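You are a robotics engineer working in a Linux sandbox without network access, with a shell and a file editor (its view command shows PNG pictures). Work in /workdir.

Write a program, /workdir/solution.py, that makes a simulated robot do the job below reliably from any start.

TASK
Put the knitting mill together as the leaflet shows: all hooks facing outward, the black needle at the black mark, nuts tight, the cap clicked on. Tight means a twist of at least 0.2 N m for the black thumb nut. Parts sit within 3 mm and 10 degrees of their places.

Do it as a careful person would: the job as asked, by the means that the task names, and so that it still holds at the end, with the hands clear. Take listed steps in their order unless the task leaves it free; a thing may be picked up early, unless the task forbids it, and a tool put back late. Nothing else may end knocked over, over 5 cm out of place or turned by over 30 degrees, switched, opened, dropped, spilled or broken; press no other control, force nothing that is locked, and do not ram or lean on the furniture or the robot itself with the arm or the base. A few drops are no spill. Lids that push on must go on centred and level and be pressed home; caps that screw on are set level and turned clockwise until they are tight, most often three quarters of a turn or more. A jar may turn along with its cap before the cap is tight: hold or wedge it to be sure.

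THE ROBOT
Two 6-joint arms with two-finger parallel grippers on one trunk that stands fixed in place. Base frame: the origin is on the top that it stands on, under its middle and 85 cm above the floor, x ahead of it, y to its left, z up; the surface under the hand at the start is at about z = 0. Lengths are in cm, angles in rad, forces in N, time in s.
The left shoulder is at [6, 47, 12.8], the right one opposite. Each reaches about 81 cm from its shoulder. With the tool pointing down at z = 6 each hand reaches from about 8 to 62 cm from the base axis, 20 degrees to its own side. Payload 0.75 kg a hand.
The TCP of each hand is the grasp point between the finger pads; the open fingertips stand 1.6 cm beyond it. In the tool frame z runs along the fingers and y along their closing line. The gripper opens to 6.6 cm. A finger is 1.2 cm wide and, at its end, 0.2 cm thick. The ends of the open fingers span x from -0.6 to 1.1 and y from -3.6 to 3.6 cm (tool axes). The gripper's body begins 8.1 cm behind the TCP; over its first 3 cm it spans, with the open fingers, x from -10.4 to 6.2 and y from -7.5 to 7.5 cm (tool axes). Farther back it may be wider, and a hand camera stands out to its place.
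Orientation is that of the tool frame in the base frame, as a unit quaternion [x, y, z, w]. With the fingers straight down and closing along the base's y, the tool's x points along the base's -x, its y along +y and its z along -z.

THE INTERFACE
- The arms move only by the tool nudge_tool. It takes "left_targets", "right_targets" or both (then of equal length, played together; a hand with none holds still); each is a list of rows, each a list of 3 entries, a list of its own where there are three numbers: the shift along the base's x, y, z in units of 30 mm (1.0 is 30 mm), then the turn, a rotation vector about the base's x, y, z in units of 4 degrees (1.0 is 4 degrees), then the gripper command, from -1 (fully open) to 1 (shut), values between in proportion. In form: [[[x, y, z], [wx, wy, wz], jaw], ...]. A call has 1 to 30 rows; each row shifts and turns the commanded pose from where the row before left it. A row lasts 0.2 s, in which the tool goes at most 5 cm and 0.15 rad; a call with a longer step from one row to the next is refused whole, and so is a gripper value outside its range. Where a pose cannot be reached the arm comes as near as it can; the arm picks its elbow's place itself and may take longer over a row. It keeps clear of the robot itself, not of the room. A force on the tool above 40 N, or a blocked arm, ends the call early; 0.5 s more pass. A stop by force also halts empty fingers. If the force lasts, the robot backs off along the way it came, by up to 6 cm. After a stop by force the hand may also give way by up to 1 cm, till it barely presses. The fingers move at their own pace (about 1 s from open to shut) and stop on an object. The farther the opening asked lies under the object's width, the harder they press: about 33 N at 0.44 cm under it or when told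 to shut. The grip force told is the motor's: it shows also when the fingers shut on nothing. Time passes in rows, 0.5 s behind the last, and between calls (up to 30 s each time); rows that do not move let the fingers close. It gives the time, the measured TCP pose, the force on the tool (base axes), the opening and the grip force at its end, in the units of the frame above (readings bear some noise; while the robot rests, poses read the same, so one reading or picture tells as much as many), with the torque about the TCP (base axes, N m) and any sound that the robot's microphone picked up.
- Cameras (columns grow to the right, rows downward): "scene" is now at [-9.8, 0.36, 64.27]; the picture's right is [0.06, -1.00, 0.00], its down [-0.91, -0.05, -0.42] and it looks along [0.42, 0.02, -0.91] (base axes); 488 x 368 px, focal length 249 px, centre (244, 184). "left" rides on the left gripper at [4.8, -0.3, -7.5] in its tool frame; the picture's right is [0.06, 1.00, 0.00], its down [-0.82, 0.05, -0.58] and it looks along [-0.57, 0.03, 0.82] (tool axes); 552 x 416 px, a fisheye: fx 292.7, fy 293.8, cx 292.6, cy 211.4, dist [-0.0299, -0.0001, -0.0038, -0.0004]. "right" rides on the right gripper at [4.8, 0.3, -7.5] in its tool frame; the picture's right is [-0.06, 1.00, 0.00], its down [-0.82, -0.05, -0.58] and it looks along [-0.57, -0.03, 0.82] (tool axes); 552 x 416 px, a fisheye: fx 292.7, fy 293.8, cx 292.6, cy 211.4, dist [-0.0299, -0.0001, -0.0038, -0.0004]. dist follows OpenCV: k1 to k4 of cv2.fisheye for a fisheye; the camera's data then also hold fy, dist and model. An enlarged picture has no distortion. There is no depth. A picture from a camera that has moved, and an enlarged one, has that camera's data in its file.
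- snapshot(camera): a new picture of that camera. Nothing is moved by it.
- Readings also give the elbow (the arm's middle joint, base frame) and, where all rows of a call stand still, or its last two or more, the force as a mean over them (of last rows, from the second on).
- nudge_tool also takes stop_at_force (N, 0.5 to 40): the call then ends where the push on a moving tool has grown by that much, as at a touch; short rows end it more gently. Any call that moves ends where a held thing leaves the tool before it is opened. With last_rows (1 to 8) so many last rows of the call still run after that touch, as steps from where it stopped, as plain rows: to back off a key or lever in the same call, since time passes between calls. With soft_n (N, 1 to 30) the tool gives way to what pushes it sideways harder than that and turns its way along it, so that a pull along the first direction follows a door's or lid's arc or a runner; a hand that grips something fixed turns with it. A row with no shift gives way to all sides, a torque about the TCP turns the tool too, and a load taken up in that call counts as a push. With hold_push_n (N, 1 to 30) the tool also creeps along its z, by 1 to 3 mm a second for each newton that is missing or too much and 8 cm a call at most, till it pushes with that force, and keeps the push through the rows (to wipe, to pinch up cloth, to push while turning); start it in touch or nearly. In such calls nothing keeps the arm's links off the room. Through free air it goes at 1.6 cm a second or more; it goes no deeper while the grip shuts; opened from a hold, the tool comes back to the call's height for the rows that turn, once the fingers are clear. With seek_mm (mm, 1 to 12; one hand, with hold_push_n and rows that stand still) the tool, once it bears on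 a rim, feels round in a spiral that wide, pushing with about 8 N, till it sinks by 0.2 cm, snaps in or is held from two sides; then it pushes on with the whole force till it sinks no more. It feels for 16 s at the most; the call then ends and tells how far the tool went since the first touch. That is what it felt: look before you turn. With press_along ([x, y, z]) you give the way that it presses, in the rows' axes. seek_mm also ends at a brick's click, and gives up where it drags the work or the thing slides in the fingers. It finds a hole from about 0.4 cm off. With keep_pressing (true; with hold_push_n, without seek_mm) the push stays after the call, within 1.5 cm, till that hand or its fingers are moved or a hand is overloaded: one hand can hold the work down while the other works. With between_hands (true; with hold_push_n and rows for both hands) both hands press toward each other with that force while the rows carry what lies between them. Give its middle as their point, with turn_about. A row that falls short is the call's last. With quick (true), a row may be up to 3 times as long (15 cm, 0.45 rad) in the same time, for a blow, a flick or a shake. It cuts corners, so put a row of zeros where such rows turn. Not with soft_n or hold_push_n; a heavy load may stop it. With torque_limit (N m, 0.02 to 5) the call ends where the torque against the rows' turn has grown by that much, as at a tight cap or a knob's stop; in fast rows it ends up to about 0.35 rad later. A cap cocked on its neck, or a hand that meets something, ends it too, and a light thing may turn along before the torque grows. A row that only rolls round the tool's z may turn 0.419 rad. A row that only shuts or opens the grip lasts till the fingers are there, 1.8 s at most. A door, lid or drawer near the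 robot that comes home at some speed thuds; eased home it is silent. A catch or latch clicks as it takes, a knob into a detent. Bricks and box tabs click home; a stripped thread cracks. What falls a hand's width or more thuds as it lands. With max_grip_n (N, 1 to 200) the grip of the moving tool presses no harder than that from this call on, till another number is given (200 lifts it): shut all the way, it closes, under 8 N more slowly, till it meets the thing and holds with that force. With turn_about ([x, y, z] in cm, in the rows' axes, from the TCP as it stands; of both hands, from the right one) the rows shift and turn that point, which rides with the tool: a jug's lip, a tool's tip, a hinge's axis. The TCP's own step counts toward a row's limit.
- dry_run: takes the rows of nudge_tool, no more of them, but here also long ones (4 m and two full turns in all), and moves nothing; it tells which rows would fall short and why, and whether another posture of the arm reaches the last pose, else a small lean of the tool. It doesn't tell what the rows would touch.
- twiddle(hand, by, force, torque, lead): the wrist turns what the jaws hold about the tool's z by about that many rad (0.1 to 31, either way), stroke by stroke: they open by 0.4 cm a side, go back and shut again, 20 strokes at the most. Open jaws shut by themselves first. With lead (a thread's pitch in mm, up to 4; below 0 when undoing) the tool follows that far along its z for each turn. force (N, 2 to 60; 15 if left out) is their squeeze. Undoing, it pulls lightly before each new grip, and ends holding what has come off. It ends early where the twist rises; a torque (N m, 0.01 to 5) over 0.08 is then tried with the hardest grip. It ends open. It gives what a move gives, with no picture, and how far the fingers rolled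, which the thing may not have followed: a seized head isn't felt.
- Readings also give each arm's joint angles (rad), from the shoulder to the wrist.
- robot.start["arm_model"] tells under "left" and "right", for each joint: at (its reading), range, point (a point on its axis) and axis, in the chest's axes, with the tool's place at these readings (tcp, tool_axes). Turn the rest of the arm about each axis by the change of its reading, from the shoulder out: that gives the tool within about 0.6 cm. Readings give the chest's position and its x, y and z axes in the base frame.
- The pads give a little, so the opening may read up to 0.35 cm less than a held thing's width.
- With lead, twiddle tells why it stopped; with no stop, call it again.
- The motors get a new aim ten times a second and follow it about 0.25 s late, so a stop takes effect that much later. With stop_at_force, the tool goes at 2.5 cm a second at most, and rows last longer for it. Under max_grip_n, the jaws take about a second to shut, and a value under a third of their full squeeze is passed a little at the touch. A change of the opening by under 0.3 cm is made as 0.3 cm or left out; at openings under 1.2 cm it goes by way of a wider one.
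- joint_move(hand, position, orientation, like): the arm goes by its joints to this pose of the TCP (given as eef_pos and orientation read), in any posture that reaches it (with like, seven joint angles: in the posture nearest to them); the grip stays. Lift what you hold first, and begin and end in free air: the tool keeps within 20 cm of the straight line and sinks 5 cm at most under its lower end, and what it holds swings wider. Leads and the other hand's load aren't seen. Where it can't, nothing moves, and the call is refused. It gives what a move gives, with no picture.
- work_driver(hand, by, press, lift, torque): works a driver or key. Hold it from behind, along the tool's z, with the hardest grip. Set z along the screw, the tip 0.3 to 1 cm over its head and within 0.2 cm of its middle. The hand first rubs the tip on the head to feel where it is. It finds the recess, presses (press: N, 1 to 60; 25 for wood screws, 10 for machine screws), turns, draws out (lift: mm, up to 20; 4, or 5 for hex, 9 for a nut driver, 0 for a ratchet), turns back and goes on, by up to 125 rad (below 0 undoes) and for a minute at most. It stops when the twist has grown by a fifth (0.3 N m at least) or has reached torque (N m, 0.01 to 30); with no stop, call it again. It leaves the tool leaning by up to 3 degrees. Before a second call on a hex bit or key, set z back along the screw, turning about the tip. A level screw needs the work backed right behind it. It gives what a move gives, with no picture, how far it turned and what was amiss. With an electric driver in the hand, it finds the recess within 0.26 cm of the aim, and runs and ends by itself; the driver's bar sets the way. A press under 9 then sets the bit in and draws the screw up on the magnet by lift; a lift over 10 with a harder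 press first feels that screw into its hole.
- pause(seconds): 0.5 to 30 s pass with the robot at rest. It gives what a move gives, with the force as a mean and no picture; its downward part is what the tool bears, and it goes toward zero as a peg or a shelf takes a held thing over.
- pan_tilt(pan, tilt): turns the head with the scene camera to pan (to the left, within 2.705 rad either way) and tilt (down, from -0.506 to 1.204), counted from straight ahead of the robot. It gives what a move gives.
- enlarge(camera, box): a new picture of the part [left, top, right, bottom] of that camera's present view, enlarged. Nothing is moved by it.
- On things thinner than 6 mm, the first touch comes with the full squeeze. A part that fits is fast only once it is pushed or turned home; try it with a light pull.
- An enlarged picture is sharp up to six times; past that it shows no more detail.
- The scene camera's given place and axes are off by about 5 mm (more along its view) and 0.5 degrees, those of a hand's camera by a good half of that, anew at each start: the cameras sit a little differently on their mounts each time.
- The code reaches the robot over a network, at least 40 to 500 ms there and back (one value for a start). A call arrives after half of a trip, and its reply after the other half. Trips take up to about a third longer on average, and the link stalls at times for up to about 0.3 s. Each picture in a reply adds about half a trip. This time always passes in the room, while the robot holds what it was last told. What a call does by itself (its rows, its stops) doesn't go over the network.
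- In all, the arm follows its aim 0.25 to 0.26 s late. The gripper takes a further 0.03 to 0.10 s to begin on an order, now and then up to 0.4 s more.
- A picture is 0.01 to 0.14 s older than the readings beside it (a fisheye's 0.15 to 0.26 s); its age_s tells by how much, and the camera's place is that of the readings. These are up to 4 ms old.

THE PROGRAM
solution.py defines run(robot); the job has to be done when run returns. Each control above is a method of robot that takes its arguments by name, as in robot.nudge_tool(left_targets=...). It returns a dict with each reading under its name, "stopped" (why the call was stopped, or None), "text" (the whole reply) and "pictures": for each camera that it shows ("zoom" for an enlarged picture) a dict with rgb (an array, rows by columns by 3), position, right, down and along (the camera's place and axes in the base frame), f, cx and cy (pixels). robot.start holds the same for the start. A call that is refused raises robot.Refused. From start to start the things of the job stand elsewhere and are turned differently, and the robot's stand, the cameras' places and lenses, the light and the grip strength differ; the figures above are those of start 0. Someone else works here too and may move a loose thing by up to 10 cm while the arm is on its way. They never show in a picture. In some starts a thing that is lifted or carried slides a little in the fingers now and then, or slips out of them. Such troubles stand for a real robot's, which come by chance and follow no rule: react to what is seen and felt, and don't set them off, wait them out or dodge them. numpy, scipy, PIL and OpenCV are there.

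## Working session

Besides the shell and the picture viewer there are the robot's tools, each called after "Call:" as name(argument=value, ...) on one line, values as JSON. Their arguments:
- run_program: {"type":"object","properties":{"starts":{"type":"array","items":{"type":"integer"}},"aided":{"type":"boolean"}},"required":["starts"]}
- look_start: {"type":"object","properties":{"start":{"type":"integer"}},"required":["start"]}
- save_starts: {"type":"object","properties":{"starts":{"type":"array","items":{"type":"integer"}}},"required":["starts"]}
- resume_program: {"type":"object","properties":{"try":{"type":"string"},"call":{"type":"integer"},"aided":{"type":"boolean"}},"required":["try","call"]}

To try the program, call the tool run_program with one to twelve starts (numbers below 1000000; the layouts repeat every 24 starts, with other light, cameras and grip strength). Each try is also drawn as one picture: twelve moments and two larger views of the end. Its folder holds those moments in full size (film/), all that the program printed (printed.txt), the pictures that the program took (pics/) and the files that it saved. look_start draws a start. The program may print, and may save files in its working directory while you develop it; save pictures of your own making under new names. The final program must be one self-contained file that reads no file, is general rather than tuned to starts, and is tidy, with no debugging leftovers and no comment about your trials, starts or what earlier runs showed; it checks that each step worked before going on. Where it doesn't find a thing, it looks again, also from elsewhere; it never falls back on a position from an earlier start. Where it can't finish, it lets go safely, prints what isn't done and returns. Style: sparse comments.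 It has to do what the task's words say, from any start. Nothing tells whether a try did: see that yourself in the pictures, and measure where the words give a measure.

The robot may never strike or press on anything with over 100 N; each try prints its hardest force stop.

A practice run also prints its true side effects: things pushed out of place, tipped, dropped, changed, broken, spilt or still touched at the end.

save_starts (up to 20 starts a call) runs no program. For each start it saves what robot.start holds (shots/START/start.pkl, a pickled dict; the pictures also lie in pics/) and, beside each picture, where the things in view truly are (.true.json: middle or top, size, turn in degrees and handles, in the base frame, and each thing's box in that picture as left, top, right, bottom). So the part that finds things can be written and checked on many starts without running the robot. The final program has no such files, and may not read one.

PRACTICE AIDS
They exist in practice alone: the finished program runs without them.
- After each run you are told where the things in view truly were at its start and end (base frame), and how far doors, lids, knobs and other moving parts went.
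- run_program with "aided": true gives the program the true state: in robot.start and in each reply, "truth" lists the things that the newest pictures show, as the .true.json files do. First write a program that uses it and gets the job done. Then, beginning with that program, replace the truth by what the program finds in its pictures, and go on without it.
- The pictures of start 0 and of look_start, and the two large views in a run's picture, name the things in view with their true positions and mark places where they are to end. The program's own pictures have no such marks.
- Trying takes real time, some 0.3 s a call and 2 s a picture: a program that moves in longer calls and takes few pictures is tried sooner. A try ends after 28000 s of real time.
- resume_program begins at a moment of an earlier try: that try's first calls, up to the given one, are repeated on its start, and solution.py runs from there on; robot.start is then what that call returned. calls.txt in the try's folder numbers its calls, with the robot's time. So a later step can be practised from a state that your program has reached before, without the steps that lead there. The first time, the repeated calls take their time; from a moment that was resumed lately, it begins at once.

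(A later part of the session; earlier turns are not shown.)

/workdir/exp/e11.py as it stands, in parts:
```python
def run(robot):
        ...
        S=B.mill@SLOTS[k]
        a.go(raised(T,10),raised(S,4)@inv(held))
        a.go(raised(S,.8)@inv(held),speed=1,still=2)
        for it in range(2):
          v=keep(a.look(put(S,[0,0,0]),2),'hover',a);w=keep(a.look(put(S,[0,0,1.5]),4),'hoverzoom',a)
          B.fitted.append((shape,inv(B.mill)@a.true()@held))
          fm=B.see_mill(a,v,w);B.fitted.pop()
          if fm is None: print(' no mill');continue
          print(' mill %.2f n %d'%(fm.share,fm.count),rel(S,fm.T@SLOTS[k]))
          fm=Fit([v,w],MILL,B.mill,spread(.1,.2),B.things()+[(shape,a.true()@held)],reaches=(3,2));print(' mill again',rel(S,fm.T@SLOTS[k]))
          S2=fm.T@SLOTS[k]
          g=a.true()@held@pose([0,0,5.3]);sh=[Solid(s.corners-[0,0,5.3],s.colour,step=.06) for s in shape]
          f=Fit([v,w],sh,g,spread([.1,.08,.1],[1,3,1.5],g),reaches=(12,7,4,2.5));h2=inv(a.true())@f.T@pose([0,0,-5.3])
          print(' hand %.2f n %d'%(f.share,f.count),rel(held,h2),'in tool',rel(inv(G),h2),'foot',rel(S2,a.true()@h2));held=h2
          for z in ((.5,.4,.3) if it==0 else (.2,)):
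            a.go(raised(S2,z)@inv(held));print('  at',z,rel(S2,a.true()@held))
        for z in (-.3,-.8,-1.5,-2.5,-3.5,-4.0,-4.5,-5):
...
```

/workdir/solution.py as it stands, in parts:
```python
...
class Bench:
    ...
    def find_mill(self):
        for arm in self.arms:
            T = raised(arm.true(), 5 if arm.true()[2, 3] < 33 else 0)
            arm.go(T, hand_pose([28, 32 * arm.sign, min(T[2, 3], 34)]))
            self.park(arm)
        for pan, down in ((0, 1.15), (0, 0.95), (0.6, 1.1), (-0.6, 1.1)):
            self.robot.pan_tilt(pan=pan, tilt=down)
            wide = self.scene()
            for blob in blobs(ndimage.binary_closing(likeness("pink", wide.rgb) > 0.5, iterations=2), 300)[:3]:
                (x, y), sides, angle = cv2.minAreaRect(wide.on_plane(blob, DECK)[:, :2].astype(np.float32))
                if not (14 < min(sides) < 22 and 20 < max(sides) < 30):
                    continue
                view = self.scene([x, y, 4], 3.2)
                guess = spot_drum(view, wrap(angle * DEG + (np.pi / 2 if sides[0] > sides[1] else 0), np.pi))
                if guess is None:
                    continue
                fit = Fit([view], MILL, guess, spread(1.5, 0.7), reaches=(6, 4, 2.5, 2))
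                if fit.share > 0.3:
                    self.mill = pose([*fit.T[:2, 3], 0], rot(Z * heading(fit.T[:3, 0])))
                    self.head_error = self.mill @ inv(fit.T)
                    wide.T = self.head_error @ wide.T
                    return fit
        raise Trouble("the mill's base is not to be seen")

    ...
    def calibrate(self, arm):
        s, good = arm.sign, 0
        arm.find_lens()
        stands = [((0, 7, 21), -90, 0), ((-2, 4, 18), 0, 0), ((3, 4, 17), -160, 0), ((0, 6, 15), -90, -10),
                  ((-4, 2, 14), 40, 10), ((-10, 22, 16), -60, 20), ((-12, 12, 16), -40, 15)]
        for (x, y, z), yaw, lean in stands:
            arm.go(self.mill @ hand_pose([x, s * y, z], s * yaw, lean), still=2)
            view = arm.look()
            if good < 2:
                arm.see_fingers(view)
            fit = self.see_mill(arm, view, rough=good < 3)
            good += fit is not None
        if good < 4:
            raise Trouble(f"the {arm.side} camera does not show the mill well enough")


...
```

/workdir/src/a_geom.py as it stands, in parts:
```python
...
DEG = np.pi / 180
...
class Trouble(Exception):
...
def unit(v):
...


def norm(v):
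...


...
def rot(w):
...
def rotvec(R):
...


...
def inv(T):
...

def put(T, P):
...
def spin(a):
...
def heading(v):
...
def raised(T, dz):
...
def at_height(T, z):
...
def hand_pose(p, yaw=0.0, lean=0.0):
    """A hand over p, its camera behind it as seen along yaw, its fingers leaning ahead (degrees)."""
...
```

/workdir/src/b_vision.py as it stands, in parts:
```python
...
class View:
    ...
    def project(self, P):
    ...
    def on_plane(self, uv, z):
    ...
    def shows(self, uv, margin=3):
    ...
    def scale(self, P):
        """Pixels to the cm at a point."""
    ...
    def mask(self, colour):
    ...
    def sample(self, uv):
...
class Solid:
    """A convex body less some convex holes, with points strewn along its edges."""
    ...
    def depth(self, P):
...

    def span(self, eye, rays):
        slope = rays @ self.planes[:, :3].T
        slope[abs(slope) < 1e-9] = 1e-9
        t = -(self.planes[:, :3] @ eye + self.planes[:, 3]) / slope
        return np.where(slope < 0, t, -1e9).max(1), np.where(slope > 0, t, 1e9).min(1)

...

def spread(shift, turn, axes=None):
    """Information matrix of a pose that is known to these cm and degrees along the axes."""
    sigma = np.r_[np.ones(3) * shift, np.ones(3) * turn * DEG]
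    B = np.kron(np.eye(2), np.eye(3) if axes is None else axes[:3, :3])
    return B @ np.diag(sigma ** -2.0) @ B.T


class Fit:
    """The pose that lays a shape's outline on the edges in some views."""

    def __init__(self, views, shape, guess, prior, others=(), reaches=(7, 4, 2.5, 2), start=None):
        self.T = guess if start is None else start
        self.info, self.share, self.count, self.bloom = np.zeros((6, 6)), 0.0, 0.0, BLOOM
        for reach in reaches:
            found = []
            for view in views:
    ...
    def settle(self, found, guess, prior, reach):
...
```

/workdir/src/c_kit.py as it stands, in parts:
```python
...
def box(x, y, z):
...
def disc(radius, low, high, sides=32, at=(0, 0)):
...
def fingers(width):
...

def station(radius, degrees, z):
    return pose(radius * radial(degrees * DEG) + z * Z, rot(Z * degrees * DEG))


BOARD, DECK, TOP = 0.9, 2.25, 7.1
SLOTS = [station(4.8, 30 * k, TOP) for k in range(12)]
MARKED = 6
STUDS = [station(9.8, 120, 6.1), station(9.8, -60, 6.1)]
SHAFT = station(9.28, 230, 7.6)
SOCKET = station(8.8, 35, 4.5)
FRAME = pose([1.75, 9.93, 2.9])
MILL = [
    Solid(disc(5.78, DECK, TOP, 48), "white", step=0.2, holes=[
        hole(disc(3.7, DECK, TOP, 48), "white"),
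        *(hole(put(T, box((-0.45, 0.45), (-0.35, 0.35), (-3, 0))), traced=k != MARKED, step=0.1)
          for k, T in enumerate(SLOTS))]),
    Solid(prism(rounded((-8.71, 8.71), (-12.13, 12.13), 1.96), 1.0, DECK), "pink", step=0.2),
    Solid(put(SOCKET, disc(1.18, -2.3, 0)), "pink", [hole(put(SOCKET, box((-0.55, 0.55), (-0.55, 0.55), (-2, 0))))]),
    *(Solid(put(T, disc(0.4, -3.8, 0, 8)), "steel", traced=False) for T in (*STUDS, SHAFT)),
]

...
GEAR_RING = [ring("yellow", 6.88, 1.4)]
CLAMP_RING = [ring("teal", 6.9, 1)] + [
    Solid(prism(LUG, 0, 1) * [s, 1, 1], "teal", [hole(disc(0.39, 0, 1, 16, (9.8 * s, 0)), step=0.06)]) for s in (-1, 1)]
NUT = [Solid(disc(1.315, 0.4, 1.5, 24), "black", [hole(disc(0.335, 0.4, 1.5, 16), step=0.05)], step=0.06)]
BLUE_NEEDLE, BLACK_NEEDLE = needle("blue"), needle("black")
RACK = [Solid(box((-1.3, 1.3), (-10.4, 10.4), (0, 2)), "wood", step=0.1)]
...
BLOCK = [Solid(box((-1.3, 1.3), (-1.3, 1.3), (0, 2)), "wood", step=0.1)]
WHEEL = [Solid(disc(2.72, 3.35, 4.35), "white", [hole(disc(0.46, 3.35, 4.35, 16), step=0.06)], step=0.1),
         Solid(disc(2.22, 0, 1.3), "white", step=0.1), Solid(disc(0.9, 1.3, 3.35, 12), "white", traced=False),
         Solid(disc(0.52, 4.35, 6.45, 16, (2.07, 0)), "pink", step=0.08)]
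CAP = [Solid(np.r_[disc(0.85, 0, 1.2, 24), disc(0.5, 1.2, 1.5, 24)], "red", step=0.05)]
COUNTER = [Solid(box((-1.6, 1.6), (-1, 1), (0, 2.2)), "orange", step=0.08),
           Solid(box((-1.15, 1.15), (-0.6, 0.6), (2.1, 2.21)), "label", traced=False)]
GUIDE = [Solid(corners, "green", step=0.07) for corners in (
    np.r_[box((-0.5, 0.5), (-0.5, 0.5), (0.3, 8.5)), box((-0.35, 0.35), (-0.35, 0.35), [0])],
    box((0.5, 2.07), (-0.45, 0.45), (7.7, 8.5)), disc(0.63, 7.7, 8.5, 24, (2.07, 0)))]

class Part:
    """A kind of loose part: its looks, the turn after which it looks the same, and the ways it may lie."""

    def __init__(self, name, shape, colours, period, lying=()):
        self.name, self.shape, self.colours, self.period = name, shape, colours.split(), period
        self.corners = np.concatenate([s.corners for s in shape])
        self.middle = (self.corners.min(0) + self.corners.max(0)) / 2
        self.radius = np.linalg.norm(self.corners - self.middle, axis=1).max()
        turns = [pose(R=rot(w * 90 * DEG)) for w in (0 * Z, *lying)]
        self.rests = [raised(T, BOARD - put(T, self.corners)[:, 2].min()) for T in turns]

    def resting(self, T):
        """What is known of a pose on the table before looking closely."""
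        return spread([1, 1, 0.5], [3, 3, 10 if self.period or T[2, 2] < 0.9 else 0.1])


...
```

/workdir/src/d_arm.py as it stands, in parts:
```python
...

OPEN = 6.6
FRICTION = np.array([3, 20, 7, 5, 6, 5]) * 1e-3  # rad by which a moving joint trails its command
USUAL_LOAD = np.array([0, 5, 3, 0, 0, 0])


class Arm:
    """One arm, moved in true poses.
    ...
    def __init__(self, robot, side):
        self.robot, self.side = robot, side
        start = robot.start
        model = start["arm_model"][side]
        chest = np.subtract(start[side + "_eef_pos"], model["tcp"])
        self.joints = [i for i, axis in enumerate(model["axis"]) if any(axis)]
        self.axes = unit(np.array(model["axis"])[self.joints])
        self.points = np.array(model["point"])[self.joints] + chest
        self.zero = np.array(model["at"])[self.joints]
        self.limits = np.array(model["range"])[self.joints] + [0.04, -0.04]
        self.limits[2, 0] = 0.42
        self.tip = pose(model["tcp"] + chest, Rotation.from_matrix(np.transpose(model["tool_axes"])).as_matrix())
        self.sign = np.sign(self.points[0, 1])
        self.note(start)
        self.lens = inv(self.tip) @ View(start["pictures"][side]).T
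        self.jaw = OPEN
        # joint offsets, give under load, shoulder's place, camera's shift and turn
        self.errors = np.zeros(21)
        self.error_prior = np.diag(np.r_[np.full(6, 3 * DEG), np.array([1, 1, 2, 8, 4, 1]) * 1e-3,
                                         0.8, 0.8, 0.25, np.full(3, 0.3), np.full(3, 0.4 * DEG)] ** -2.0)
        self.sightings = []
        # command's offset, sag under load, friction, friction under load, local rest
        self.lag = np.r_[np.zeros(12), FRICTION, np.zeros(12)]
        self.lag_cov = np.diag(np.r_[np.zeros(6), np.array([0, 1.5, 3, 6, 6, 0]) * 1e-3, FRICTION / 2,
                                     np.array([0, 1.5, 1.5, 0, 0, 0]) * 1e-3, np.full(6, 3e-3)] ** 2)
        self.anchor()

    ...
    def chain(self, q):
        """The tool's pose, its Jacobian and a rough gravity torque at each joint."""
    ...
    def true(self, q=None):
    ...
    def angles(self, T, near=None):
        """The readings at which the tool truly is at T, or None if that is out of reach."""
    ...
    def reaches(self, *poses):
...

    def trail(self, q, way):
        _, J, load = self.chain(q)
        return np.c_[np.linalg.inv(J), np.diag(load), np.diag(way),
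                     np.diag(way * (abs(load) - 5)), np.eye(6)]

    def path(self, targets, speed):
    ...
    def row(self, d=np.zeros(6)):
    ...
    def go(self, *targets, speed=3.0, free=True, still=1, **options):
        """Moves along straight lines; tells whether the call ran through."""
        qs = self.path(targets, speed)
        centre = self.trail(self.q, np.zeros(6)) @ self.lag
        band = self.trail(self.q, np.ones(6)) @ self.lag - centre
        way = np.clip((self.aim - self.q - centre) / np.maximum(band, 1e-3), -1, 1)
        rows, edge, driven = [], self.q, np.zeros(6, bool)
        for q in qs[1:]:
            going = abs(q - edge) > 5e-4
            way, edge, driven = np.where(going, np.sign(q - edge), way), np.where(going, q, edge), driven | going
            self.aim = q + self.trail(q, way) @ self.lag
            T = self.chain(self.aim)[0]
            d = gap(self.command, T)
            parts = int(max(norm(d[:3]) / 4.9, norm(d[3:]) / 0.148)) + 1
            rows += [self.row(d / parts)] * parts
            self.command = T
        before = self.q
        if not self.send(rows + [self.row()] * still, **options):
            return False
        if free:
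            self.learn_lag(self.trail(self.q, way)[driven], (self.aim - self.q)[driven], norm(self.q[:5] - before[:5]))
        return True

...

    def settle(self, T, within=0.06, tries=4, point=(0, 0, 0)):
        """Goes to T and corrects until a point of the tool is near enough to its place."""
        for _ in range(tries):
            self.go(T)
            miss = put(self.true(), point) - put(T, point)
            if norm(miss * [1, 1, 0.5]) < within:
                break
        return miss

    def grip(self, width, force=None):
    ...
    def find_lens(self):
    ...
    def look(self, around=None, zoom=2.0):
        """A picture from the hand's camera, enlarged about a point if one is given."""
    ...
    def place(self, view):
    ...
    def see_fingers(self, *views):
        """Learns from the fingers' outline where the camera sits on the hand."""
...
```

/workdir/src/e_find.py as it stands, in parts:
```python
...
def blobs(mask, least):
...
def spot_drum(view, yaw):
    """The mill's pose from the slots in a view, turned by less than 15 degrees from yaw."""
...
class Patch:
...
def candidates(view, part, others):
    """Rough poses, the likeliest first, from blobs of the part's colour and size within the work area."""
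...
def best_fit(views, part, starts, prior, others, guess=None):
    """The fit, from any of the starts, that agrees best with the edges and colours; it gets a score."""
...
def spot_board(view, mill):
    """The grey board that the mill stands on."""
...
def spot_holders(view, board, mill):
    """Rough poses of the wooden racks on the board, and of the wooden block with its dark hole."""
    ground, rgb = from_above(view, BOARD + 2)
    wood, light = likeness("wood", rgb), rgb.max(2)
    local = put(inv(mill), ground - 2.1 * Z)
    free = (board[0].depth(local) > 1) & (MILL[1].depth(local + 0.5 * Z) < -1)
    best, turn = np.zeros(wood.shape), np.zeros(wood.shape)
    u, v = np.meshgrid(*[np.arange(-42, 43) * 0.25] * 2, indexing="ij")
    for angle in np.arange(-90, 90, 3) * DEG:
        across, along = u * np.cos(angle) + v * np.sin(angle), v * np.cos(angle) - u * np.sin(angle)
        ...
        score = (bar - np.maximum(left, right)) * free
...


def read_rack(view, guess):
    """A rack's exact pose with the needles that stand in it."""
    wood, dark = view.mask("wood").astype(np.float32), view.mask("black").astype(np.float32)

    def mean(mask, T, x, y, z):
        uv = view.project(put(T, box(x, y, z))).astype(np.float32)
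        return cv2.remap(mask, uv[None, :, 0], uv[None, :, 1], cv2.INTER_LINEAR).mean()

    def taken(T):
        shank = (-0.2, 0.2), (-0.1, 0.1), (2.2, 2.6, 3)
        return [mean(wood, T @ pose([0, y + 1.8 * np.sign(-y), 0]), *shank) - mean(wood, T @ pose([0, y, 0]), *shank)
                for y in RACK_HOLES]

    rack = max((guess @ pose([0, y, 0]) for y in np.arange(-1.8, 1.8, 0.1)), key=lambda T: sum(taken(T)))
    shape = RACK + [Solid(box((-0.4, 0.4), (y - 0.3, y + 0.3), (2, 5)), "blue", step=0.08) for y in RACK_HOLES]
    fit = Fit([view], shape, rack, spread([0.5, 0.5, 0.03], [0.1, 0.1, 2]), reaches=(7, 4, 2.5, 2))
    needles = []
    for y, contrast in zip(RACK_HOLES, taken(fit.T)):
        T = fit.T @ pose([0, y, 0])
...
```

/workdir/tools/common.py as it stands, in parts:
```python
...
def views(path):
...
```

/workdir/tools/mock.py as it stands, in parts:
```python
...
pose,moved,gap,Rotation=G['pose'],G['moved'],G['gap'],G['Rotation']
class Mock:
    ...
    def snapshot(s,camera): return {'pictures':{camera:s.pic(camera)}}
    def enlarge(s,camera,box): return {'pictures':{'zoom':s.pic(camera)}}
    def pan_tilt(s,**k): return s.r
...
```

View /workdir/tmp/m.png

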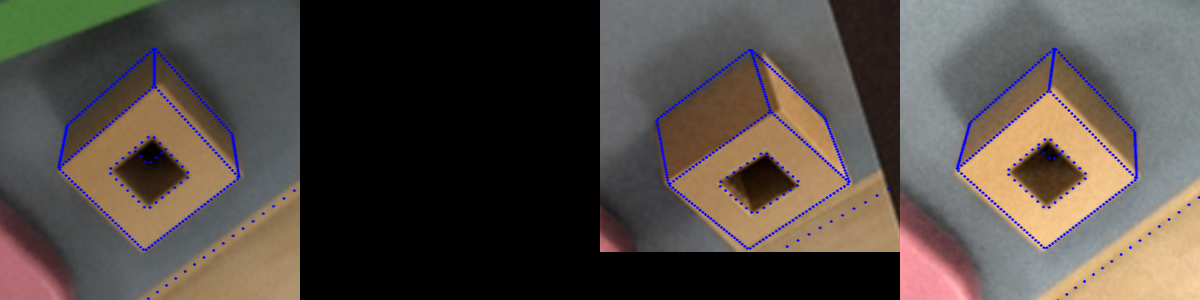

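```bash
cd /workdir && python3 - <<'E'
s=open('src/e_find.py').read()
s=s.replace('''    local = put(inv(mill), ground - 2.1 * Z)
    free = (board[0].depth(local) > 1) & (MILL[1].depth(local + 0.5 * Z) < -1)
''','''    local = put(inv(mill), ground)
    free = (board[0].inset(local) > 1) & (MILL[1].inset(local) < -1)
''')
open('src/e_find.py','w').write(s)
s=open('src/b_vision.py').read()
s=s.replace('''    def span(self, eye, rays):''','''    def inset(self, P):
        """How far points lie within the outline, seen from above."""
        sides = self.planes[abs(self.planes[:, 2]) < 0.01]
        return -(P @ sides[:, :3].T + sides[:, 3]).max(-1)

    def span(self, eye, rays):''')
open('src/b_vision.py','w').write(s)
E
time python3 tmp/det.py
```

```text
start 1 block [30.245 15.809] | 0.43 [11.3  23.17] -0.1 uuuuu | 0.36 [ 11.28 -23.17] 0.1 uuuuuu 
start 2 block [30.373 15.771] | 0.31 [11.31 23.19] -0.0 uuuuu | 0.38 [ 11.34 -23.23] 0.1 uuuuuu | 0.04 [30.83 23.62] -91.7  
start 4 block [30.39  15.812] | 0.47 [11.28 23.19] 0.0 uuuuu | 0.56 [ 11.35 -23.24] 0.0 uuuuuu 
start 6 block [30.332 15.854] | 0.38 [11.29 23.16] 0.0 uuuuu | 0.49 [ 11.31 -23.31] -0.1 uuuuuu 
start 8 block [30.394 15.934] | 0.35 [11.32 23.17] -0.1 uuuuu | 0.38 [ 11.3  -23.22] -0.0 uuuuuu 
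start 9 block [30.515 15.692] | 0.37 [11.31 23.19] 0.0 uuuuu | 0.43 [ 11.32 -23.26] 0.0 uuuuuu 
start 10 block [30.281 15.834] | 0.52 [11.3  23.24] -0.0 uuuuu | 0.43 [ 11.26 -23.25] -0.0 uuuuuu 
start 12 block [30.315 15.712] | 0.35 [11.31 23.17] -0.1 uuuuu | 0.39 [ 11.33 -23.24] -0.0 uuuuuu 
real	0m23.436s
user	0m22.350s
sys	0m0.620s
```

View /workdir/tmp/m.png

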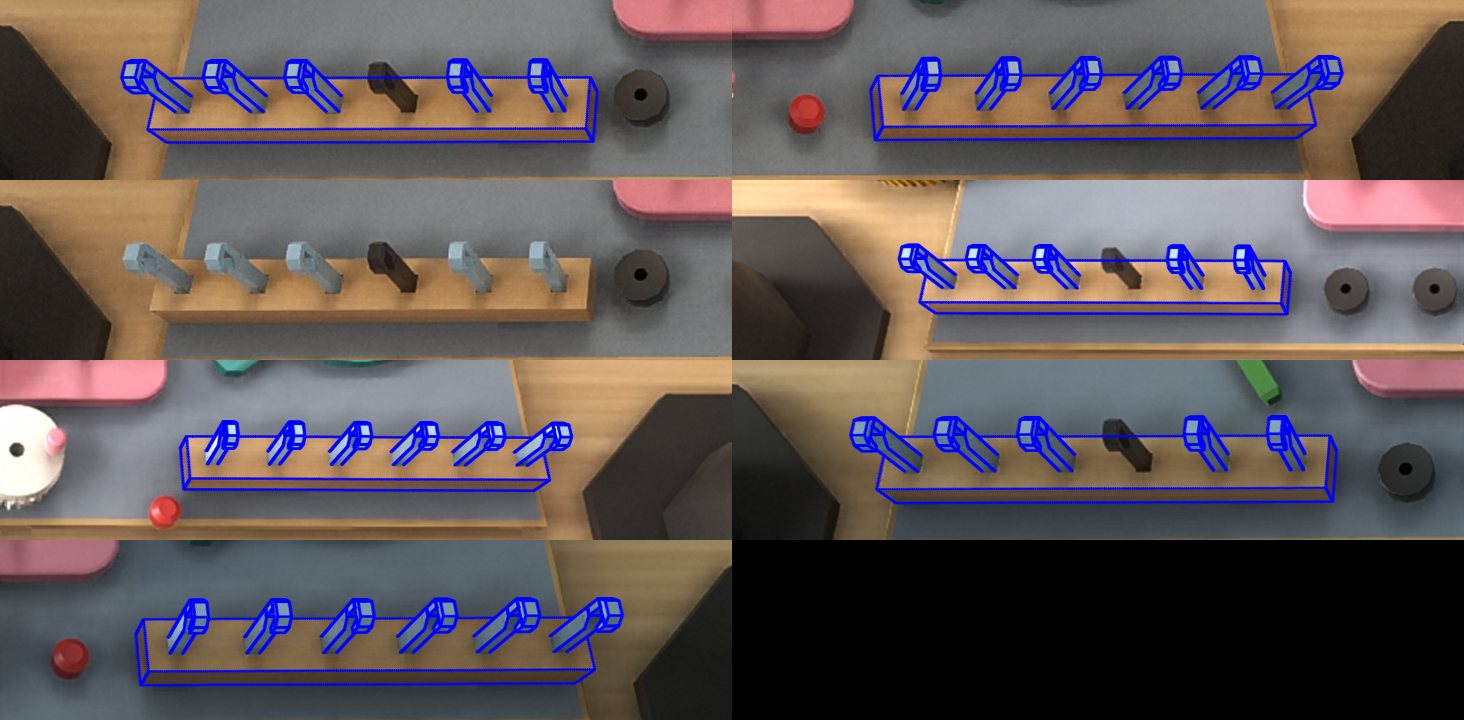

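```bash
cd /workdir && python3 - <<'E'
s=open('src/e_find.py').read()
a=s.index('def read_rack');
s=s[:a]+'''def read_rack(view, guess):
    """A rack's exact pose with the needles that stand in it."""

    def shanks(T):
        points = box((-0.2, 0.2), (-0.1, 0.1), (2.2, 2.6, 3))
        rgb = np.array([view.sample(view.project(put(T, points + Y * at))[None]).mean((0, 1))
                        for y in RACK_HOLES for at in (y, y - 1.8 * np.sign(y))])
        return rgb[::2] / np.median(rgb[1::2], axis=0)

    rack = max((guess @ pose([0, y, 0]) for y in np.arange(-1.8, 1.8, 0.1)), key=lambda T: (1 - shanks(T)[:, 0]).sum())
    shape = RACK + [Solid(box((-0.4, 0.4), (y - 0.3, y + 0.3), (2, 5)), "blue", step=0.08) for y in RACK_HOLES]
    fit = Fit([view], shape, rack, spread([0.5, 0.5, 0.03], [0.1, 0.1, 2]), reaches=(7, 4, 2.5, 2))
    away = spin(np.pi * (fit.T[0, 0] > 0))
    return fit, [(BLUE if blue > 0.75 else BLACK, fit.T @ pose([0, y, 0]) @ away)
                 for y, (red, _, blue) in zip(RACK_HOLES, shanks(fit.T)) if red < 0.8]


'''
open('src/e_find.py','w').write(s)

s=open('src/b_vision.py').read()
a=s.index('def spread');b=s.index('class Fit')
s=s[:a]+'''def spread(shift, turn, axes=None, pivot=(0, 0, 0)):
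    """Information matrix of a pose known to these cm and degrees along the axes, at a point off its origin."""
    sigma = np.r_[np.ones(3) * shift, np.ones(3) * turn * DEG]
    B = np.kron(np.eye(2), np.eye(3) if axes is None else axes[:3, :3])
    lever = np.eye(6)
    lever[:3, 3:] = np.cross(np.eye(3), pivot).T
    return lever.T @ B @ np.diag(sigma ** -2.0) @ B.T @ lever


'''+s[b:]
open('src/b_vision.py','w').write(s)

s=open('src/c_kit.py').read()
a=s.index('class Part:')
s=s[:a]+'''class Grasp:
    """The hand's pose in a part's frame: the pads meet at centre, and the fingertips go deep beyond it."""

    def __init__(self, centre, width, yaw, deep, pitch=0, spare=1.4, pad=0.38, cost=0.0):
        self.centre, self.width, self.opening = np.array(centre, float), width, min(OPEN, width + spare)
        self.T = hand_pose(centre, yaw, pitch) @ pose([-pad, 0, deep - 1.5])
        self.cost = cost + 0.5 * (1.4 - spare)


class Part:
    """A kind of loose part: its looks, the turn after which it is the same, how it may lie and be held."""

    def __init__(self, name, shape, colours, period, grasps, lying=()):
        self.name, self.shape, self.colours, self.period, self.grasps = name, shape, colours.split(), period, grasps
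        self.corners = np.concatenate([s.corners for s in shape])
        self.middle = (self.corners.min(0) + self.corners.max(0)) / 2
        self.radius = np.linalg.norm(self.corners - self.middle, axis=1).max()
        self.turns = [spin(a * DEG) for a in range(0, 360, period or 20)]
        rolls = [pose(R=rot(w * 90 * DEG)) for w in (0 * Z, *lying)]
        self.rests = [raised(T, BOARD - put(T, self.corners)[:, 2].min()) for T in rolls]


def side_grasps(heights, width, thickness):
    """Grasps across a lying bar, leaning so that it can be stood up afterwards."""
    return [Grasp((0, 0, z), width, yaw, (thickness / 2 - 0.08 - 0.5 * np.sin(lean * DEG)) / np.cos(lean * DEG),
                  side * (90 - lean), spare, cost=0.1 * i + 0.02 * abs(lean - 40))
            for i, z in enumerate(heights) for yaw in (90, -90) for side in (1, -1)
            for lean in (0, 20, 30, 40, 50) for spare in (1.4, 0.8)]


NEEDLE_GRASPS = [Grasp((0.08, 0, 5.9), 0.6, 180, 0.6), Grasp((-0.1, 0, 5.9), 0.6, 0, 0.6, cost=1.5),
                 *side_grasps((4.4,), 0.8, 0.7)]
YELLOW = Part("yellow gear ring", GEAR_RING, "yellow", 0, [Grasp((6.45, 0, 1.05), 1.05, yaw, 0.3) for yaw in (90, -90)])
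TEAL = Part("teal clamp ring", CLAMP_RING, "teal", 180,
            [Grasp((8, 0, 0.55), 2.54, 180, 0.35), Grasp((8.2, 0, 0.55), 2.54, 0, 0.35, cost=1.5)])
THUMB_NUT = Part("black thumb nut", NUT, "black", 0,
                 [Grasp((0, 0, 0.95), 2.63, 0, 0.45, spare=spare, pad=0) for spare in (1.4, 0.8)])
BLACK = Part("black needle", BLACK_NEEDLE, "black", 360, NEEDLE_GRASPS, (X, -X))
BLUE = Part("blue needle", BLUE_NEEDLE, "blue", 360, NEEDLE_GRASPS, (X, -X))
CRANK = Part("white crank wheel", WHEEL, "white pink", 360,
             [Grasp((0, 0, 3.85), 5.44, yaw, 0.4, pad=0.3, cost=0.3 * (1 - np.cos(yaw * DEG)) * (abs(yaw) > 120))
              for yaw in range(-180, 180, 15)])
RED = Part("red cap", CAP, "red", 0, [Grasp((0, 0, 0.7), 1.7, 0, 0.4, spare=spare, pad=0.3) for spare in (1.4, 0.8)])
ORANGE = Part("orange row counter", COUNTER, "orange", 180,
              [Grasp((0, 0, 1.55), width, yaw, 0.45, pitch, cost=0.02 * abs(pitch) + 0.1 * width)
               for yaw, width in ((0, 2.0), (90, 3.2)) for pitch in range(-45, 46, 15)])
GREEN = Part("green yarn guide", GUIDE, "green", 360,
             [Grasp((0, 0, 7.4), 1.0, yaw, 0.6, pitch, cost=0.02 * abs(pitch) + 0.3 * (yaw == 0))
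              for yaw in (0, 180) for pitch in (0, -20, 20)] + side_grasps((4.8, 5.6, 4.0), 1.0, 1.0), (X, -X))


class Seat:
    """Where a part ends, in the mill's frame; it first touches at entry above that and is let go at release."""

    def __init__(self, part, T, entry, release=0.0):
        self.part, self.T, self.entry, self.release = part, T, entry, release


SEATS = [
    Seat(YELLOW, pose([0, 0, DECK]), TOP - DECK, TOP - DECK - 0.6),
    Seat(TEAL, station(0, 120, 3.8), TOP - 3.8),
    *(Seat(THUMB_NUT, at_height(T, 4.8), 1.3) for T in STUDS),
    *(Seat(BLUE if k else BLACK, at_height(SLOTS[(MARKED + k) % 12], 4.6), 2.5) for k in range(12)),
    Seat(CRANK, pose(at_height(SHAFT, DECK)[:3, 3], rot(-Z * 90 * DEG)), 7.6 - DECK),
    Seat(RED, at_height(SHAFT, 6.6), 1.0),
    Seat(ORANGE, at_height(FRAME, DECK) @ spin(90 * DEG), 2.9 - DECK),
    Seat(GREEN, at_height(SOCKET, 2.5) @ spin(np.pi), 2.0),
]


'''
s=s.replace('''def station(radius''','''OPEN = 6.6
PALM = [Solid(box((-10.4, 6.2), (-7.5, 7.5), (-13, -8.1)), "black", step=9, traced=False),
        Solid(box((2.5, 7.0), (-2.5, 2.5), (-8.1, -7.0)), "black", step=9, traced=False)]


def station(radius''')
s=s.replace('''    *(Solid(put(T, disc(0.4, -3.8, 0, 8)), "steel", traced=False) for T in (*STUDS, SHAFT)),
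''','''    *(Solid(put(T, disc(0.4, -3.8, 0, 8)), "steel", traced=False) for T in (*STUDS, SHAFT)),
''')
open('src/c_kit.py','w').write(s)

s=open('src/d_arm.py').read()
s=s.replace('OPEN = 6.6\n','')
s=s.replace('''    def trail(self, q, way):''','''    def aloft(self, T, z):
        """The pose at that height, leaning outward as far as the wrist needs it to."""
        T = at_height(T, z)
        axis = unit(np.cross(T[:3, 3] - self.points[0], Z))
        for lean in range(0, 50, 5):
            leaning = moved(T, np.r_[0, 0, 0, axis * lean * DEG])
            if self.reaches(leaning):
                return leaning
        return None

    def meets_robot(self, *targets):
        poses = [self.chain(q)[0] for q in self.path(targets, 3)]
        poses = [self.command] + [poses[i] for i in np.linspace(0, len(poses) - 1, 16).round().astype(int)[1:]]
        rows = [self.row(gap(a, b)) for a, b in zip(poses, poses[1:])]
        return "fall short" in self.robot.dry_run(**{self.side + "_targets": rows})["text"]

    def trail(self, q, way):''')
s=s.replace('''        before = self.q
        if not self.send''','''        before = self.q
        LAGLOG.append((self.side, self.q, qs, self.aim, way, driven, free))  #D
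        if not self.send''')
s=s.replace('''        if free:
            self.learn_lag''','''        LAGLOG[-1] += (self.q,)  #D
        if free:
            self.learn_lag''')
s=s.replace('''    def settle(self, T, within=0.06, tries=4, point=(0, 0, 0)):
        """Goes to T and corrects until a point of the tool is near enough to its place."""
        for _ in range(tries):
            self.go(T)
            miss = put(self.true(), point) - put(T, point)
            if norm(miss * [1, 1, 0.5]) < within:
                break
        return miss
''','''    def sink(self, T, start, within, points=((0, 0, 1.2),), tries=5):
        """Comes down to T from start above it, correcting until the tool's points are in line."""
        for height in [start] + [0.0] * tries:
            sunk = min(0.0, self.true()[2, 3] - 0.05 - T[2, 3] - height)
            self.go(raised(T, height + max(sunk, -0.2 - height)), speed=1.0, still=2)
            miss = put(self.true(), points) - put(T, points)
            say("    sink", height, (miss * 10).round(1).tolist(), rel(T, self.true())[3:])  #D
            if height == 0 and np.linalg.norm(miss[:, :2], axis=1).max() < within and abs(miss[:, 2].mean()) < 0.25:
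                return True
        return False
''')
open('src/d_arm.py','w').write(s)
E
cat > src/f_bench.py <<'E'
# ---------------------------------------------------------------- the bench

class Piece:
    def __init__(self, part, T, holder=None):
        self.part, self.T, self.holder = part, T, holder
        self.seat = None

    @property
    def middle(self):
        return put(self.T, self.part.middle)


class Bench:
    """The robot with what it knows of the things before it."""

    def __init__(self, robot):
        self.robot = robot
        self.arms = Arm(robot, "left"), Arm(robot, "right")
        self.mill, self.head_error, self.wide, self.board = None, np.eye(4), None, None
        self.holders, self.pieces, self.parked = [], [], set()

    def things(self, but=None, mill=True):
        return ([(MILL, self.mill)] * mill + self.holders
                + [(piece.part.shape, piece.T) for piece in self.pieces if piece is not but])

    def obstacles(self, but=None):
        return np.concatenate([put(T, s.edges[:, 0]) for shape, T in self.things(but) + [(self.board, self.mill)]
                               for s in shape])

    def ground(self, P):
        local = put(inv(self.mill), P)
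        return np.where(MILL[1].inset(local) > 0, DECK, BOARD * (self.board[0].inset(local) > 0))

    def scene(self, around=None, zoom=3.0):
        if around is None:
            view = self.wide = View(self.robot.snapshot(camera="scene")["pictures"]["scene"])
        else:
            view = View(self.robot.enlarge(camera="scene", box=self.wide.box(around, zoom))["pictures"]["zoom"])
        view.T = self.head_error @ view.T
        keep(view, "scene")  #D
        return view

    def park(self, *arms):
        for arm in arms:
            if arm not in self.parked:
                up = arm.aloft(arm.true(), max(arm.true()[2, 3], 19))
                arm.go(*[up] * (up is not None), hand_pose([26, 32 * arm.sign, 26]))
                self.parked.add(arm)

    def route(self, arm, start, end, load=None, but=None):
        """Poses that lead over everything between two poses, with load as points in the tool's frame."""
        P = self.obstacles(but)
        run = end[:2, 3] - start[:2, 3]
        share = np.clip((P[:, :2] - start[:2, 3]) @ run / (run @ run + 1e-6), 0, 1)
        aside = np.linalg.norm(P[:, :2] - start[:2, 3] - share[:, None] * run, axis=1)
        body = np.concatenate([s.corners for s in fingers(OPEN) + PALM] + [load] * (load is not None))
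        top = P[aside < 15, 2].max(initial=BOARD) + 1.5
        ways = [arm.aloft(T, max(T[2, 3], top - (body @ T[2, :3]).min())) for T in (start, end)]
        if any(T is None for T in ways):
            raise Trouble(f"the {arm.side} hand cannot rise high enough")
        return ways + [end]

    def travel(self, arm, end, load=None, but=None):
        self.park(*(other for other in self.arms if other is not arm))
        self.parked.discard(arm)
        if not arm.go(*self.route(arm, arm.true(), end, load, but), still=3):
            raise Trouble(f"the {arm.side} arm was stopped on its way: {arm.reply['stopped']}")

    def find_mill(self):
        for arm in self.arms:
            T = raised(arm.true(), 5 if arm.true()[2, 3] < 33 else 0)
            arm.go(T, hand_pose([28, 32 * arm.sign, min(T[2, 3], 34)]))
            self.park(arm)
        for pan, down in ((0, 1.15), (0, 0.95), (0.6, 1.1), (-0.6, 1.1)):
            self.robot.pan_tilt(pan=pan, tilt=down)
            wide = self.scene()
            for blob in blobs(ndimage.binary_closing(wide.mask("pink") > 0.5, iterations=2), 300)[:3]:
                (x, y), sides, angle = cv2.minAreaRect(wide.on_plane(blob, DECK)[:, :2].astype(np.float32))
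                if not (14 < min(sides) < 22 and 20 < max(sides) < 30):
                    continue
                view = self.scene([x, y, 4], 3.2)
                guess = spot_drum(view, angle * DEG + (np.pi / 2 if sides[0] > sides[1] else 0))
                if guess is None:
                    continue
                guess = min((guess, guess @ spin(np.pi)), key=lambda T: view.sample(view.project(put(T, MARK))[None]).mean())
                fit = Fit([view], MILL, guess, spread(1.5, 0.7), reaches=(6, 4, 2.5, 2))
                if fit.share > 0.3:
                    self.mill = pose([*fit.T[:2, 3], 0], rot(Z * heading(fit.T[:3, 0])))
                    self.head_error = self.mill @ inv(fit.T)
                    wide.T = self.head_error @ wide.T
                    return
        raise Trouble("the mill's base is not to be seen")

    def survey(self):
        """Notes the board, its holders and every part that the head's camera shows."""
        self.board = spot_board(self.wide, self.mill)
        racks, block = spot_holders(self.wide, self.board, self.mill)
        self.holders += [(BLOCK, block)] * (block is not None)
        for guess in racks:
            fit, needles = read_rack(self.scene(put(guess, 3 * Z), 4), guess)
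            if fit.share > 0.2:
                self.holders.append((RACK, fit.T))
                self.pieces += [Piece(part, T, RACK) for part, T in needles]
        for part in (YELLOW, TEAL, CRANK, RED, ORANGE, GREEN, THUMB_NUT):
            self.spot(self.wide, self.scene, part, sum(seat.part is part for seat in SEATS))
        for p in self.pieces: say(p.part.name, rel(self.mill @ pose([-24, 0, 0]), p.T))  #D

    def spot(self, view, enlarge, part, wanted):
        """Adds the pieces of a kind that a view shows, each checked in an enlargement."""
        found = 0
        for rough in candidates(view, part, self.things())[:wanted + 3]:
            middle = put(rough[0], part.middle)
            close = enlarge(middle, np.clip(110 / part.radius / view.scale(middle), 1.3, 6))
            for starts in candidates(close, part, self.things())[:2]:
                fit = best_fit([close], part, starts, self.resting(part, starts[0]), self.things())
                say("  spot", part.name, "%.2f" % fit.score, put(fit.T, part.middle))  #D
                if fit.score > 0.62 and found < wanted:
                    self.pieces.append(Piece(part, self.set_down([close], part, fit.T, self.things()).T))
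                    found += 1
            if found == wanted:
                break
        return found

    def resting(self, part, T, shift=1.0):
        return spread([shift, shift, 0.5], [3, 3, 10 if part.period or T[2, 2] < 0.9 else 0.1], pivot=T[:3, :3] @ part.middle)

    def set_down(self, views, part, T, others):
        """Fits a part again as one that lies flat, if it lies wholly on one level."""
        P = put(T, part.corners)
        levels = self.ground(P[P[:, 2] < P[:, 2].min() + 0.45 + 0.1 * part.radius])
        rest = max(part.rests, key=lambda rest: rest[2, :3] @ T[2, :3])
        free = best_fit(views, part, [T], self.resting(part, T, 0.3), others)
        if abs(levels - np.median(levels)).mean() > 0.1 or rest[2, :3] @ T[2, :3] < np.cos(8 * DEG):
            return free
        flat = spin(heading(T[:3, 0]) - heading(rest[:3, 0])) @ raised(rest, np.median(levels) - BOARD)
        middle = views[0].on_plane(views[0].project(put(T, part.middle)), put(flat, part.middle)[2])
        flat = moved(flat, middle - put(flat, part.middle))
        prior = spread([0.5, 0.5, 0.05], [0.7, 0.7, 5 if part.period else 0.1], pivot=flat[:3, :3] @ part.middle)
        fit = best_fit(views, part, [flat], prior, others)
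        return fit if fit.score > free.score - 0.07 else free

    def see_mill(self, arm, *views, rough=False):
        """Sharpens the arm's calibration on the mill in its views; gives the mill's pose as they show it."""
        guess = spot_drum(views[0], heading(self.mill[:3, 0])) if rough else self.mill
        if guess is None:
            return None
        others = self.things(mill=False)
        fit = Fit(views, MILL, guess, spread(1, 3) if rough else spread(0.4, 1.5), others,
                  (4, 2.5, 2) if rough else (9, 6, 4, 2.5, 2))
        say("   mill %.2f n %d" % (fit.share, fit.count), rel(self.mill, fit.T))  #D
        if fit.count < 80 or fit.share < 0.25:
            return None
        before = views[0].T
        arm.calibrate(views[0], fit, self.mill)
        for view in views:
            arm.place(view)
        return Fit(views, MILL, self.mill, spread(0.08, 0.15), others, (2.5, 2), views[0].T @ inv(before) @ fit.T).T

    def calibrate(self, arm):
        s, good = arm.sign, 0
        arm.find_lens()
        self.parked.discard(arm)
        stands = [((0, 7, 21), -90, 0), ((-2, 4, 18), 0, 0), ((3, 4, 17), -160, 0), ((0, 6, 15), -90, -10),
                  ((-4, 2, 14), 40, 10), ((-10, 22, 16), -60, 20), ((-12, 12, 16), -40, 15)]
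        for (x, y, z), yaw, lean in stands:
            arm.go(hand_pose(self.mill[:3, 3] + [x, s * y, z], s * yaw, lean), still=3)
            view = arm.look()
            if good < 2:
                arm.see_fingers(view)
            good += self.see_mill(arm, view, rough=good < 3) is not None
        self.park(arm)
        if good < 4:
            raise Trouble(f"the {arm.side} camera does not show the mill well enough")


E
sed -i 's/^MARKED = 6/MARKED = 6\nMARK = box((-5.6, -5.4), (-0.15, 0.15), [TOP])/' src/c_kit.py
cat > src/g_plan.py <<'E'
# ---------------------------------------------------------------- planning

HOVER = 3.5


class Plan:
    """Which arm takes a piece by which grasp, where it lies and where it goes."""

    def __init__(self, cost, arm, grasp, start, end):
        self.cost, self.arm, self.grasp, self.start, self.end = cost, arm, grasp, start, end


def room(tool, opening, points):
    """The least gap between the hand and the points."""
    solids = fingers(round(opening, 1)) + PALM
    lowest = min(put(tool, s.corners)[:, 2].min() for s in solids)
    local = put(inv(tool), points[points[:, 2] > lowest])
    gaps = [2.0]
    for solid in solids:
        near = local[((local > solid.corners.min(0) - 1) & (local < solid.corners.max(0) + 1)).all(1)]
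        gaps += [-solid.depth(near).max()] if len(near) else []
    return min(gaps)


def stance_cost(bench, arm, tool, opening, rise, points):
    """What speaks against the hand being at a pose and rising from it; infinite if it cannot."""
    if tool[2, 2] > -0.3:
        return np.inf
    tips = put(tool, np.concatenate([s.corners for s in fingers(round(opening, 1))]))
    palm = put(tool, np.concatenate([s.corners for s in PALM]))
    sunk = (bench.ground(tips) - tips[:, 2]).max()
    if sunk > 0.35 or (palm[:, 2] - bench.ground(palm)).min() < 1.2:
        return np.inf
    gap_left = room(tool, opening, points)
    q = arm.angles(tool) if gap_left > -0.15 else None
    high = None if q is None else arm.angles(raised(tool, rise))
    if high is None or abs(q[4]) < 0.3:
        return np.inf
    margin = min((np.minimum(a - arm.limits[:, 0], arm.limits[:, 1] - a)).min() for a in (q, high))
    return (12 * max(0, 0.55 - gap_left) ** 2 + 8 * max(0, sunk) + 3 * max(0, 0.15 - margin) + 0.15 * abs(q[5])
            + 0.4 * abs(q[3]) + 0.04 * max(0, norm(tool[:2, 3] - arm.points[0, :2]) - 42))


def plans(bench, piece, start, ends, entry):
    """All ways to carry a piece from a pose to one of the ends, the best first."""
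    part, points, found = piece.part, bench.obstacles(piece), []
    own = np.concatenate([s.edges[:, 0] for s in part.shape])
    near = [points[np.linalg.norm(points - put(T, part.middle), axis=1) < 24] for T in (start, ends[0][0])]
    for grasp in part.grasps:
        if abs((start @ grasp.T)[2, 1]) > 0.35 or room(grasp.T, grasp.width + 0.3, own) < -0.05:
            continue
        for arm in bench.arms:
            picks = [(stance_cost(bench, arm, start @ turn @ grasp.T, grasp.opening, HOVER, near[0]), start @ turn)
                     for turn in part.turns]
            for cost, T in sorted((p for p in picks if p[0] < np.inf), key=lambda p: p[0])[:3]:
                if T is min(picks, key=lambda p: p[0])[1]:
                    places = [(extra + stance_cost(bench, arm, end @ turn @ grasp.T, grasp.width + 0.7, entry + 2, near[1]),
                               end @ turn) for end, extra in ends for turn in part.turns]
                    more, end = min(places, key=lambda p: p[0])
                if more < np.inf:
                    found.append(Plan(grasp.cost + cost + more, arm, grasp, T, end))
    return sorted(found, key=lambda plan: plan.cost)


E
cat > exp/log.py <<'E'
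import pickle, time
np.set_printoptions(precision=2, suppress=True, linewidth=200)
SAVED=[];LAGLOG=[];LOG=[]
def say(*a):
    LOG.append(' '.join(str(x) for x in a))
def keep(v,tag,a=None,**k):
    if a is not None: k.update(side=a.side,width=a.width)
    d=dict(v.__dict__);d['rgb']=(v.rgb*255).round().astype(np.uint8);d['hands']=[];d.pop('fingers',0);d['tag']=tag;d.update(k);SAVED.append(d);say('   [%d %s]'%(len(SAVED)-1,tag));return v
def dump(extra=None):
    pickle.dump((SAVED,extra),open('views.pkl','wb'));pickle.dump(LAGLOG,open('lag.pkl','wb'));open('log.txt','w').write('\n'.join(LOG)+'\n')
MM=np.r_[[10]*3,[57.3]*3]
def rel(A,Bt):
    D=inv(A)@Bt;return (np.r_[D[:3,3],rotvec(D[:3,:3])]*MM).round(1)
def wrel(A,Bt): return (gap(A,Bt)*MM).round(1)
E
cat tools/mock.py; python3 tmp/det.py
```

```text
"""kinematic stand-in for the robot: catches crashes and unreachable poses, no real pictures"""
import runpy,pickle,sys,copy,os
import numpy as np
G=runpy.run_path('/workdir/solution.py')
pose,moved,gap,Rotation=G['pose'],G['moved'],G['gap'],G['Rotation']
class Mock:
    class Refused(Exception): pass
    def __init__(s,n=0):
        s.start=pickle.load(open(f'/workdir/shots/{n}/start.pkl','rb'));s.r=dict(s.start)
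        s.a={h:G['Arm'](s,h) for h in('left','right')};s.C={h:a.read for h,a in s.a.items()};s.q={h:a.q for h,a in s.a.items()};s.t=0
    def nudge_tool(s,**k):
        r=dict(s.r);r['text']=''
        for h,a in s.a.items():
            rows=k.get(h+'_targets',[]);assert len(rows)<=30
            for row in rows:
                d=np.r_[np.array(row[0])*3,np.radians(row[1])*4];assert np.linalg.norm(d[:3])<=5 and np.linalg.norm(d[3:])<=.15
                s.C[h]=moved(s.C[h],d);qc=a.solve(s.C[h],s.q[h]);b=np.array([3,22,7,5,6,5])*1e-3;qc=qc+np.array([0,8,14,0,-5,0])*1e-3
                s.q[h]=np.clip(s.q[h],qc-b,qc+b);r[h+'_grip_width']=(1-row[2])*3.3;s.t+=.2
            T=a.chain(s.q[h])[0];r[h+'_eef_pos']=T[:3,3].tolist();r[h+'_orientation']=Rotation.from_matrix(T[:3,:3]).as_quat().tolist();r[h+'_joint angles']=np.insert(s.q[h],2,0).tolist()
        s.t+=.7;r['t']=round(s.t,1);s.r=r;return r
    def pic(s,camera):
        p=dict(s.start['pictures'][camera])
        if camera in s.a:
            a=s.a[camera];T=a.chain(s.q[camera])[0]@a.lens;p.update(position=T[:3,3],right=T[:3,0],down=T[:3,1],along=T[:3,2])
        return p
    def snapshot(s,camera): return {'pictures':{camera:s.pic(camera)}}
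    def enlarge(s,camera,box): return {'pictures':{'zoom':s.pic(camera)}}
    def pan_tilt(s,**k): return s.r
os.makedirs('/workdir/tmp/mock',exist_ok=True);os.chdir('/workdir/tmp/mock')
G['run'](Mock())
start 1 block [30.245 15.809] | 0.43 [11.3  23.17] -0.1 uuauuu | 0.15 [ 11.08 -22.97] 0.5 uuuuuu 
start 2 block [30.373 15.771] | 0.31 [11.31 23.19] -0.0 uuauuu | 0.38 [ 11.34 -23.23] 0.1 uuuuuu | 0.05 [30.87 23.59] -91.9 uu 
start 4 block [30.39  15.812] | 0.47 [11.28 23.19] 0.0 uuauuu | 0.56 [ 11.35 -23.24] 0.0 uuuuuu 
start 6 block [30.332 15.854] | 0.38 [11.29 23.16] 0.0 uuauuu | 0.49 [ 11.31 -23.31] -0.1 uuuu 
start 8 block [30.394 15.934] | 0.35 [11.32 23.17] -0.1 uuauuu | 0.38 [ 11.3  -23.22] -0.0 uuuuu 
start 9 block [30.515 15.692] | 0.37 [11.31 23.19] 0.0 uuauuu | 0.43 [ 11.32 -23.26] 0.0 uuuuuu 
start 10 block [30.281 15.834] | 0.52 [11.3  23.24] -0.0 uuauuu | 0.43 [ 11.26 -23.25] -0.0 uuuuuu 
start 12 block [30.315 15.712] | 0.35 [11.31 23.17] -0.1 uuauuu | 0.39 [ 11.33 -23.24] -0.0 uuuuuu 
```

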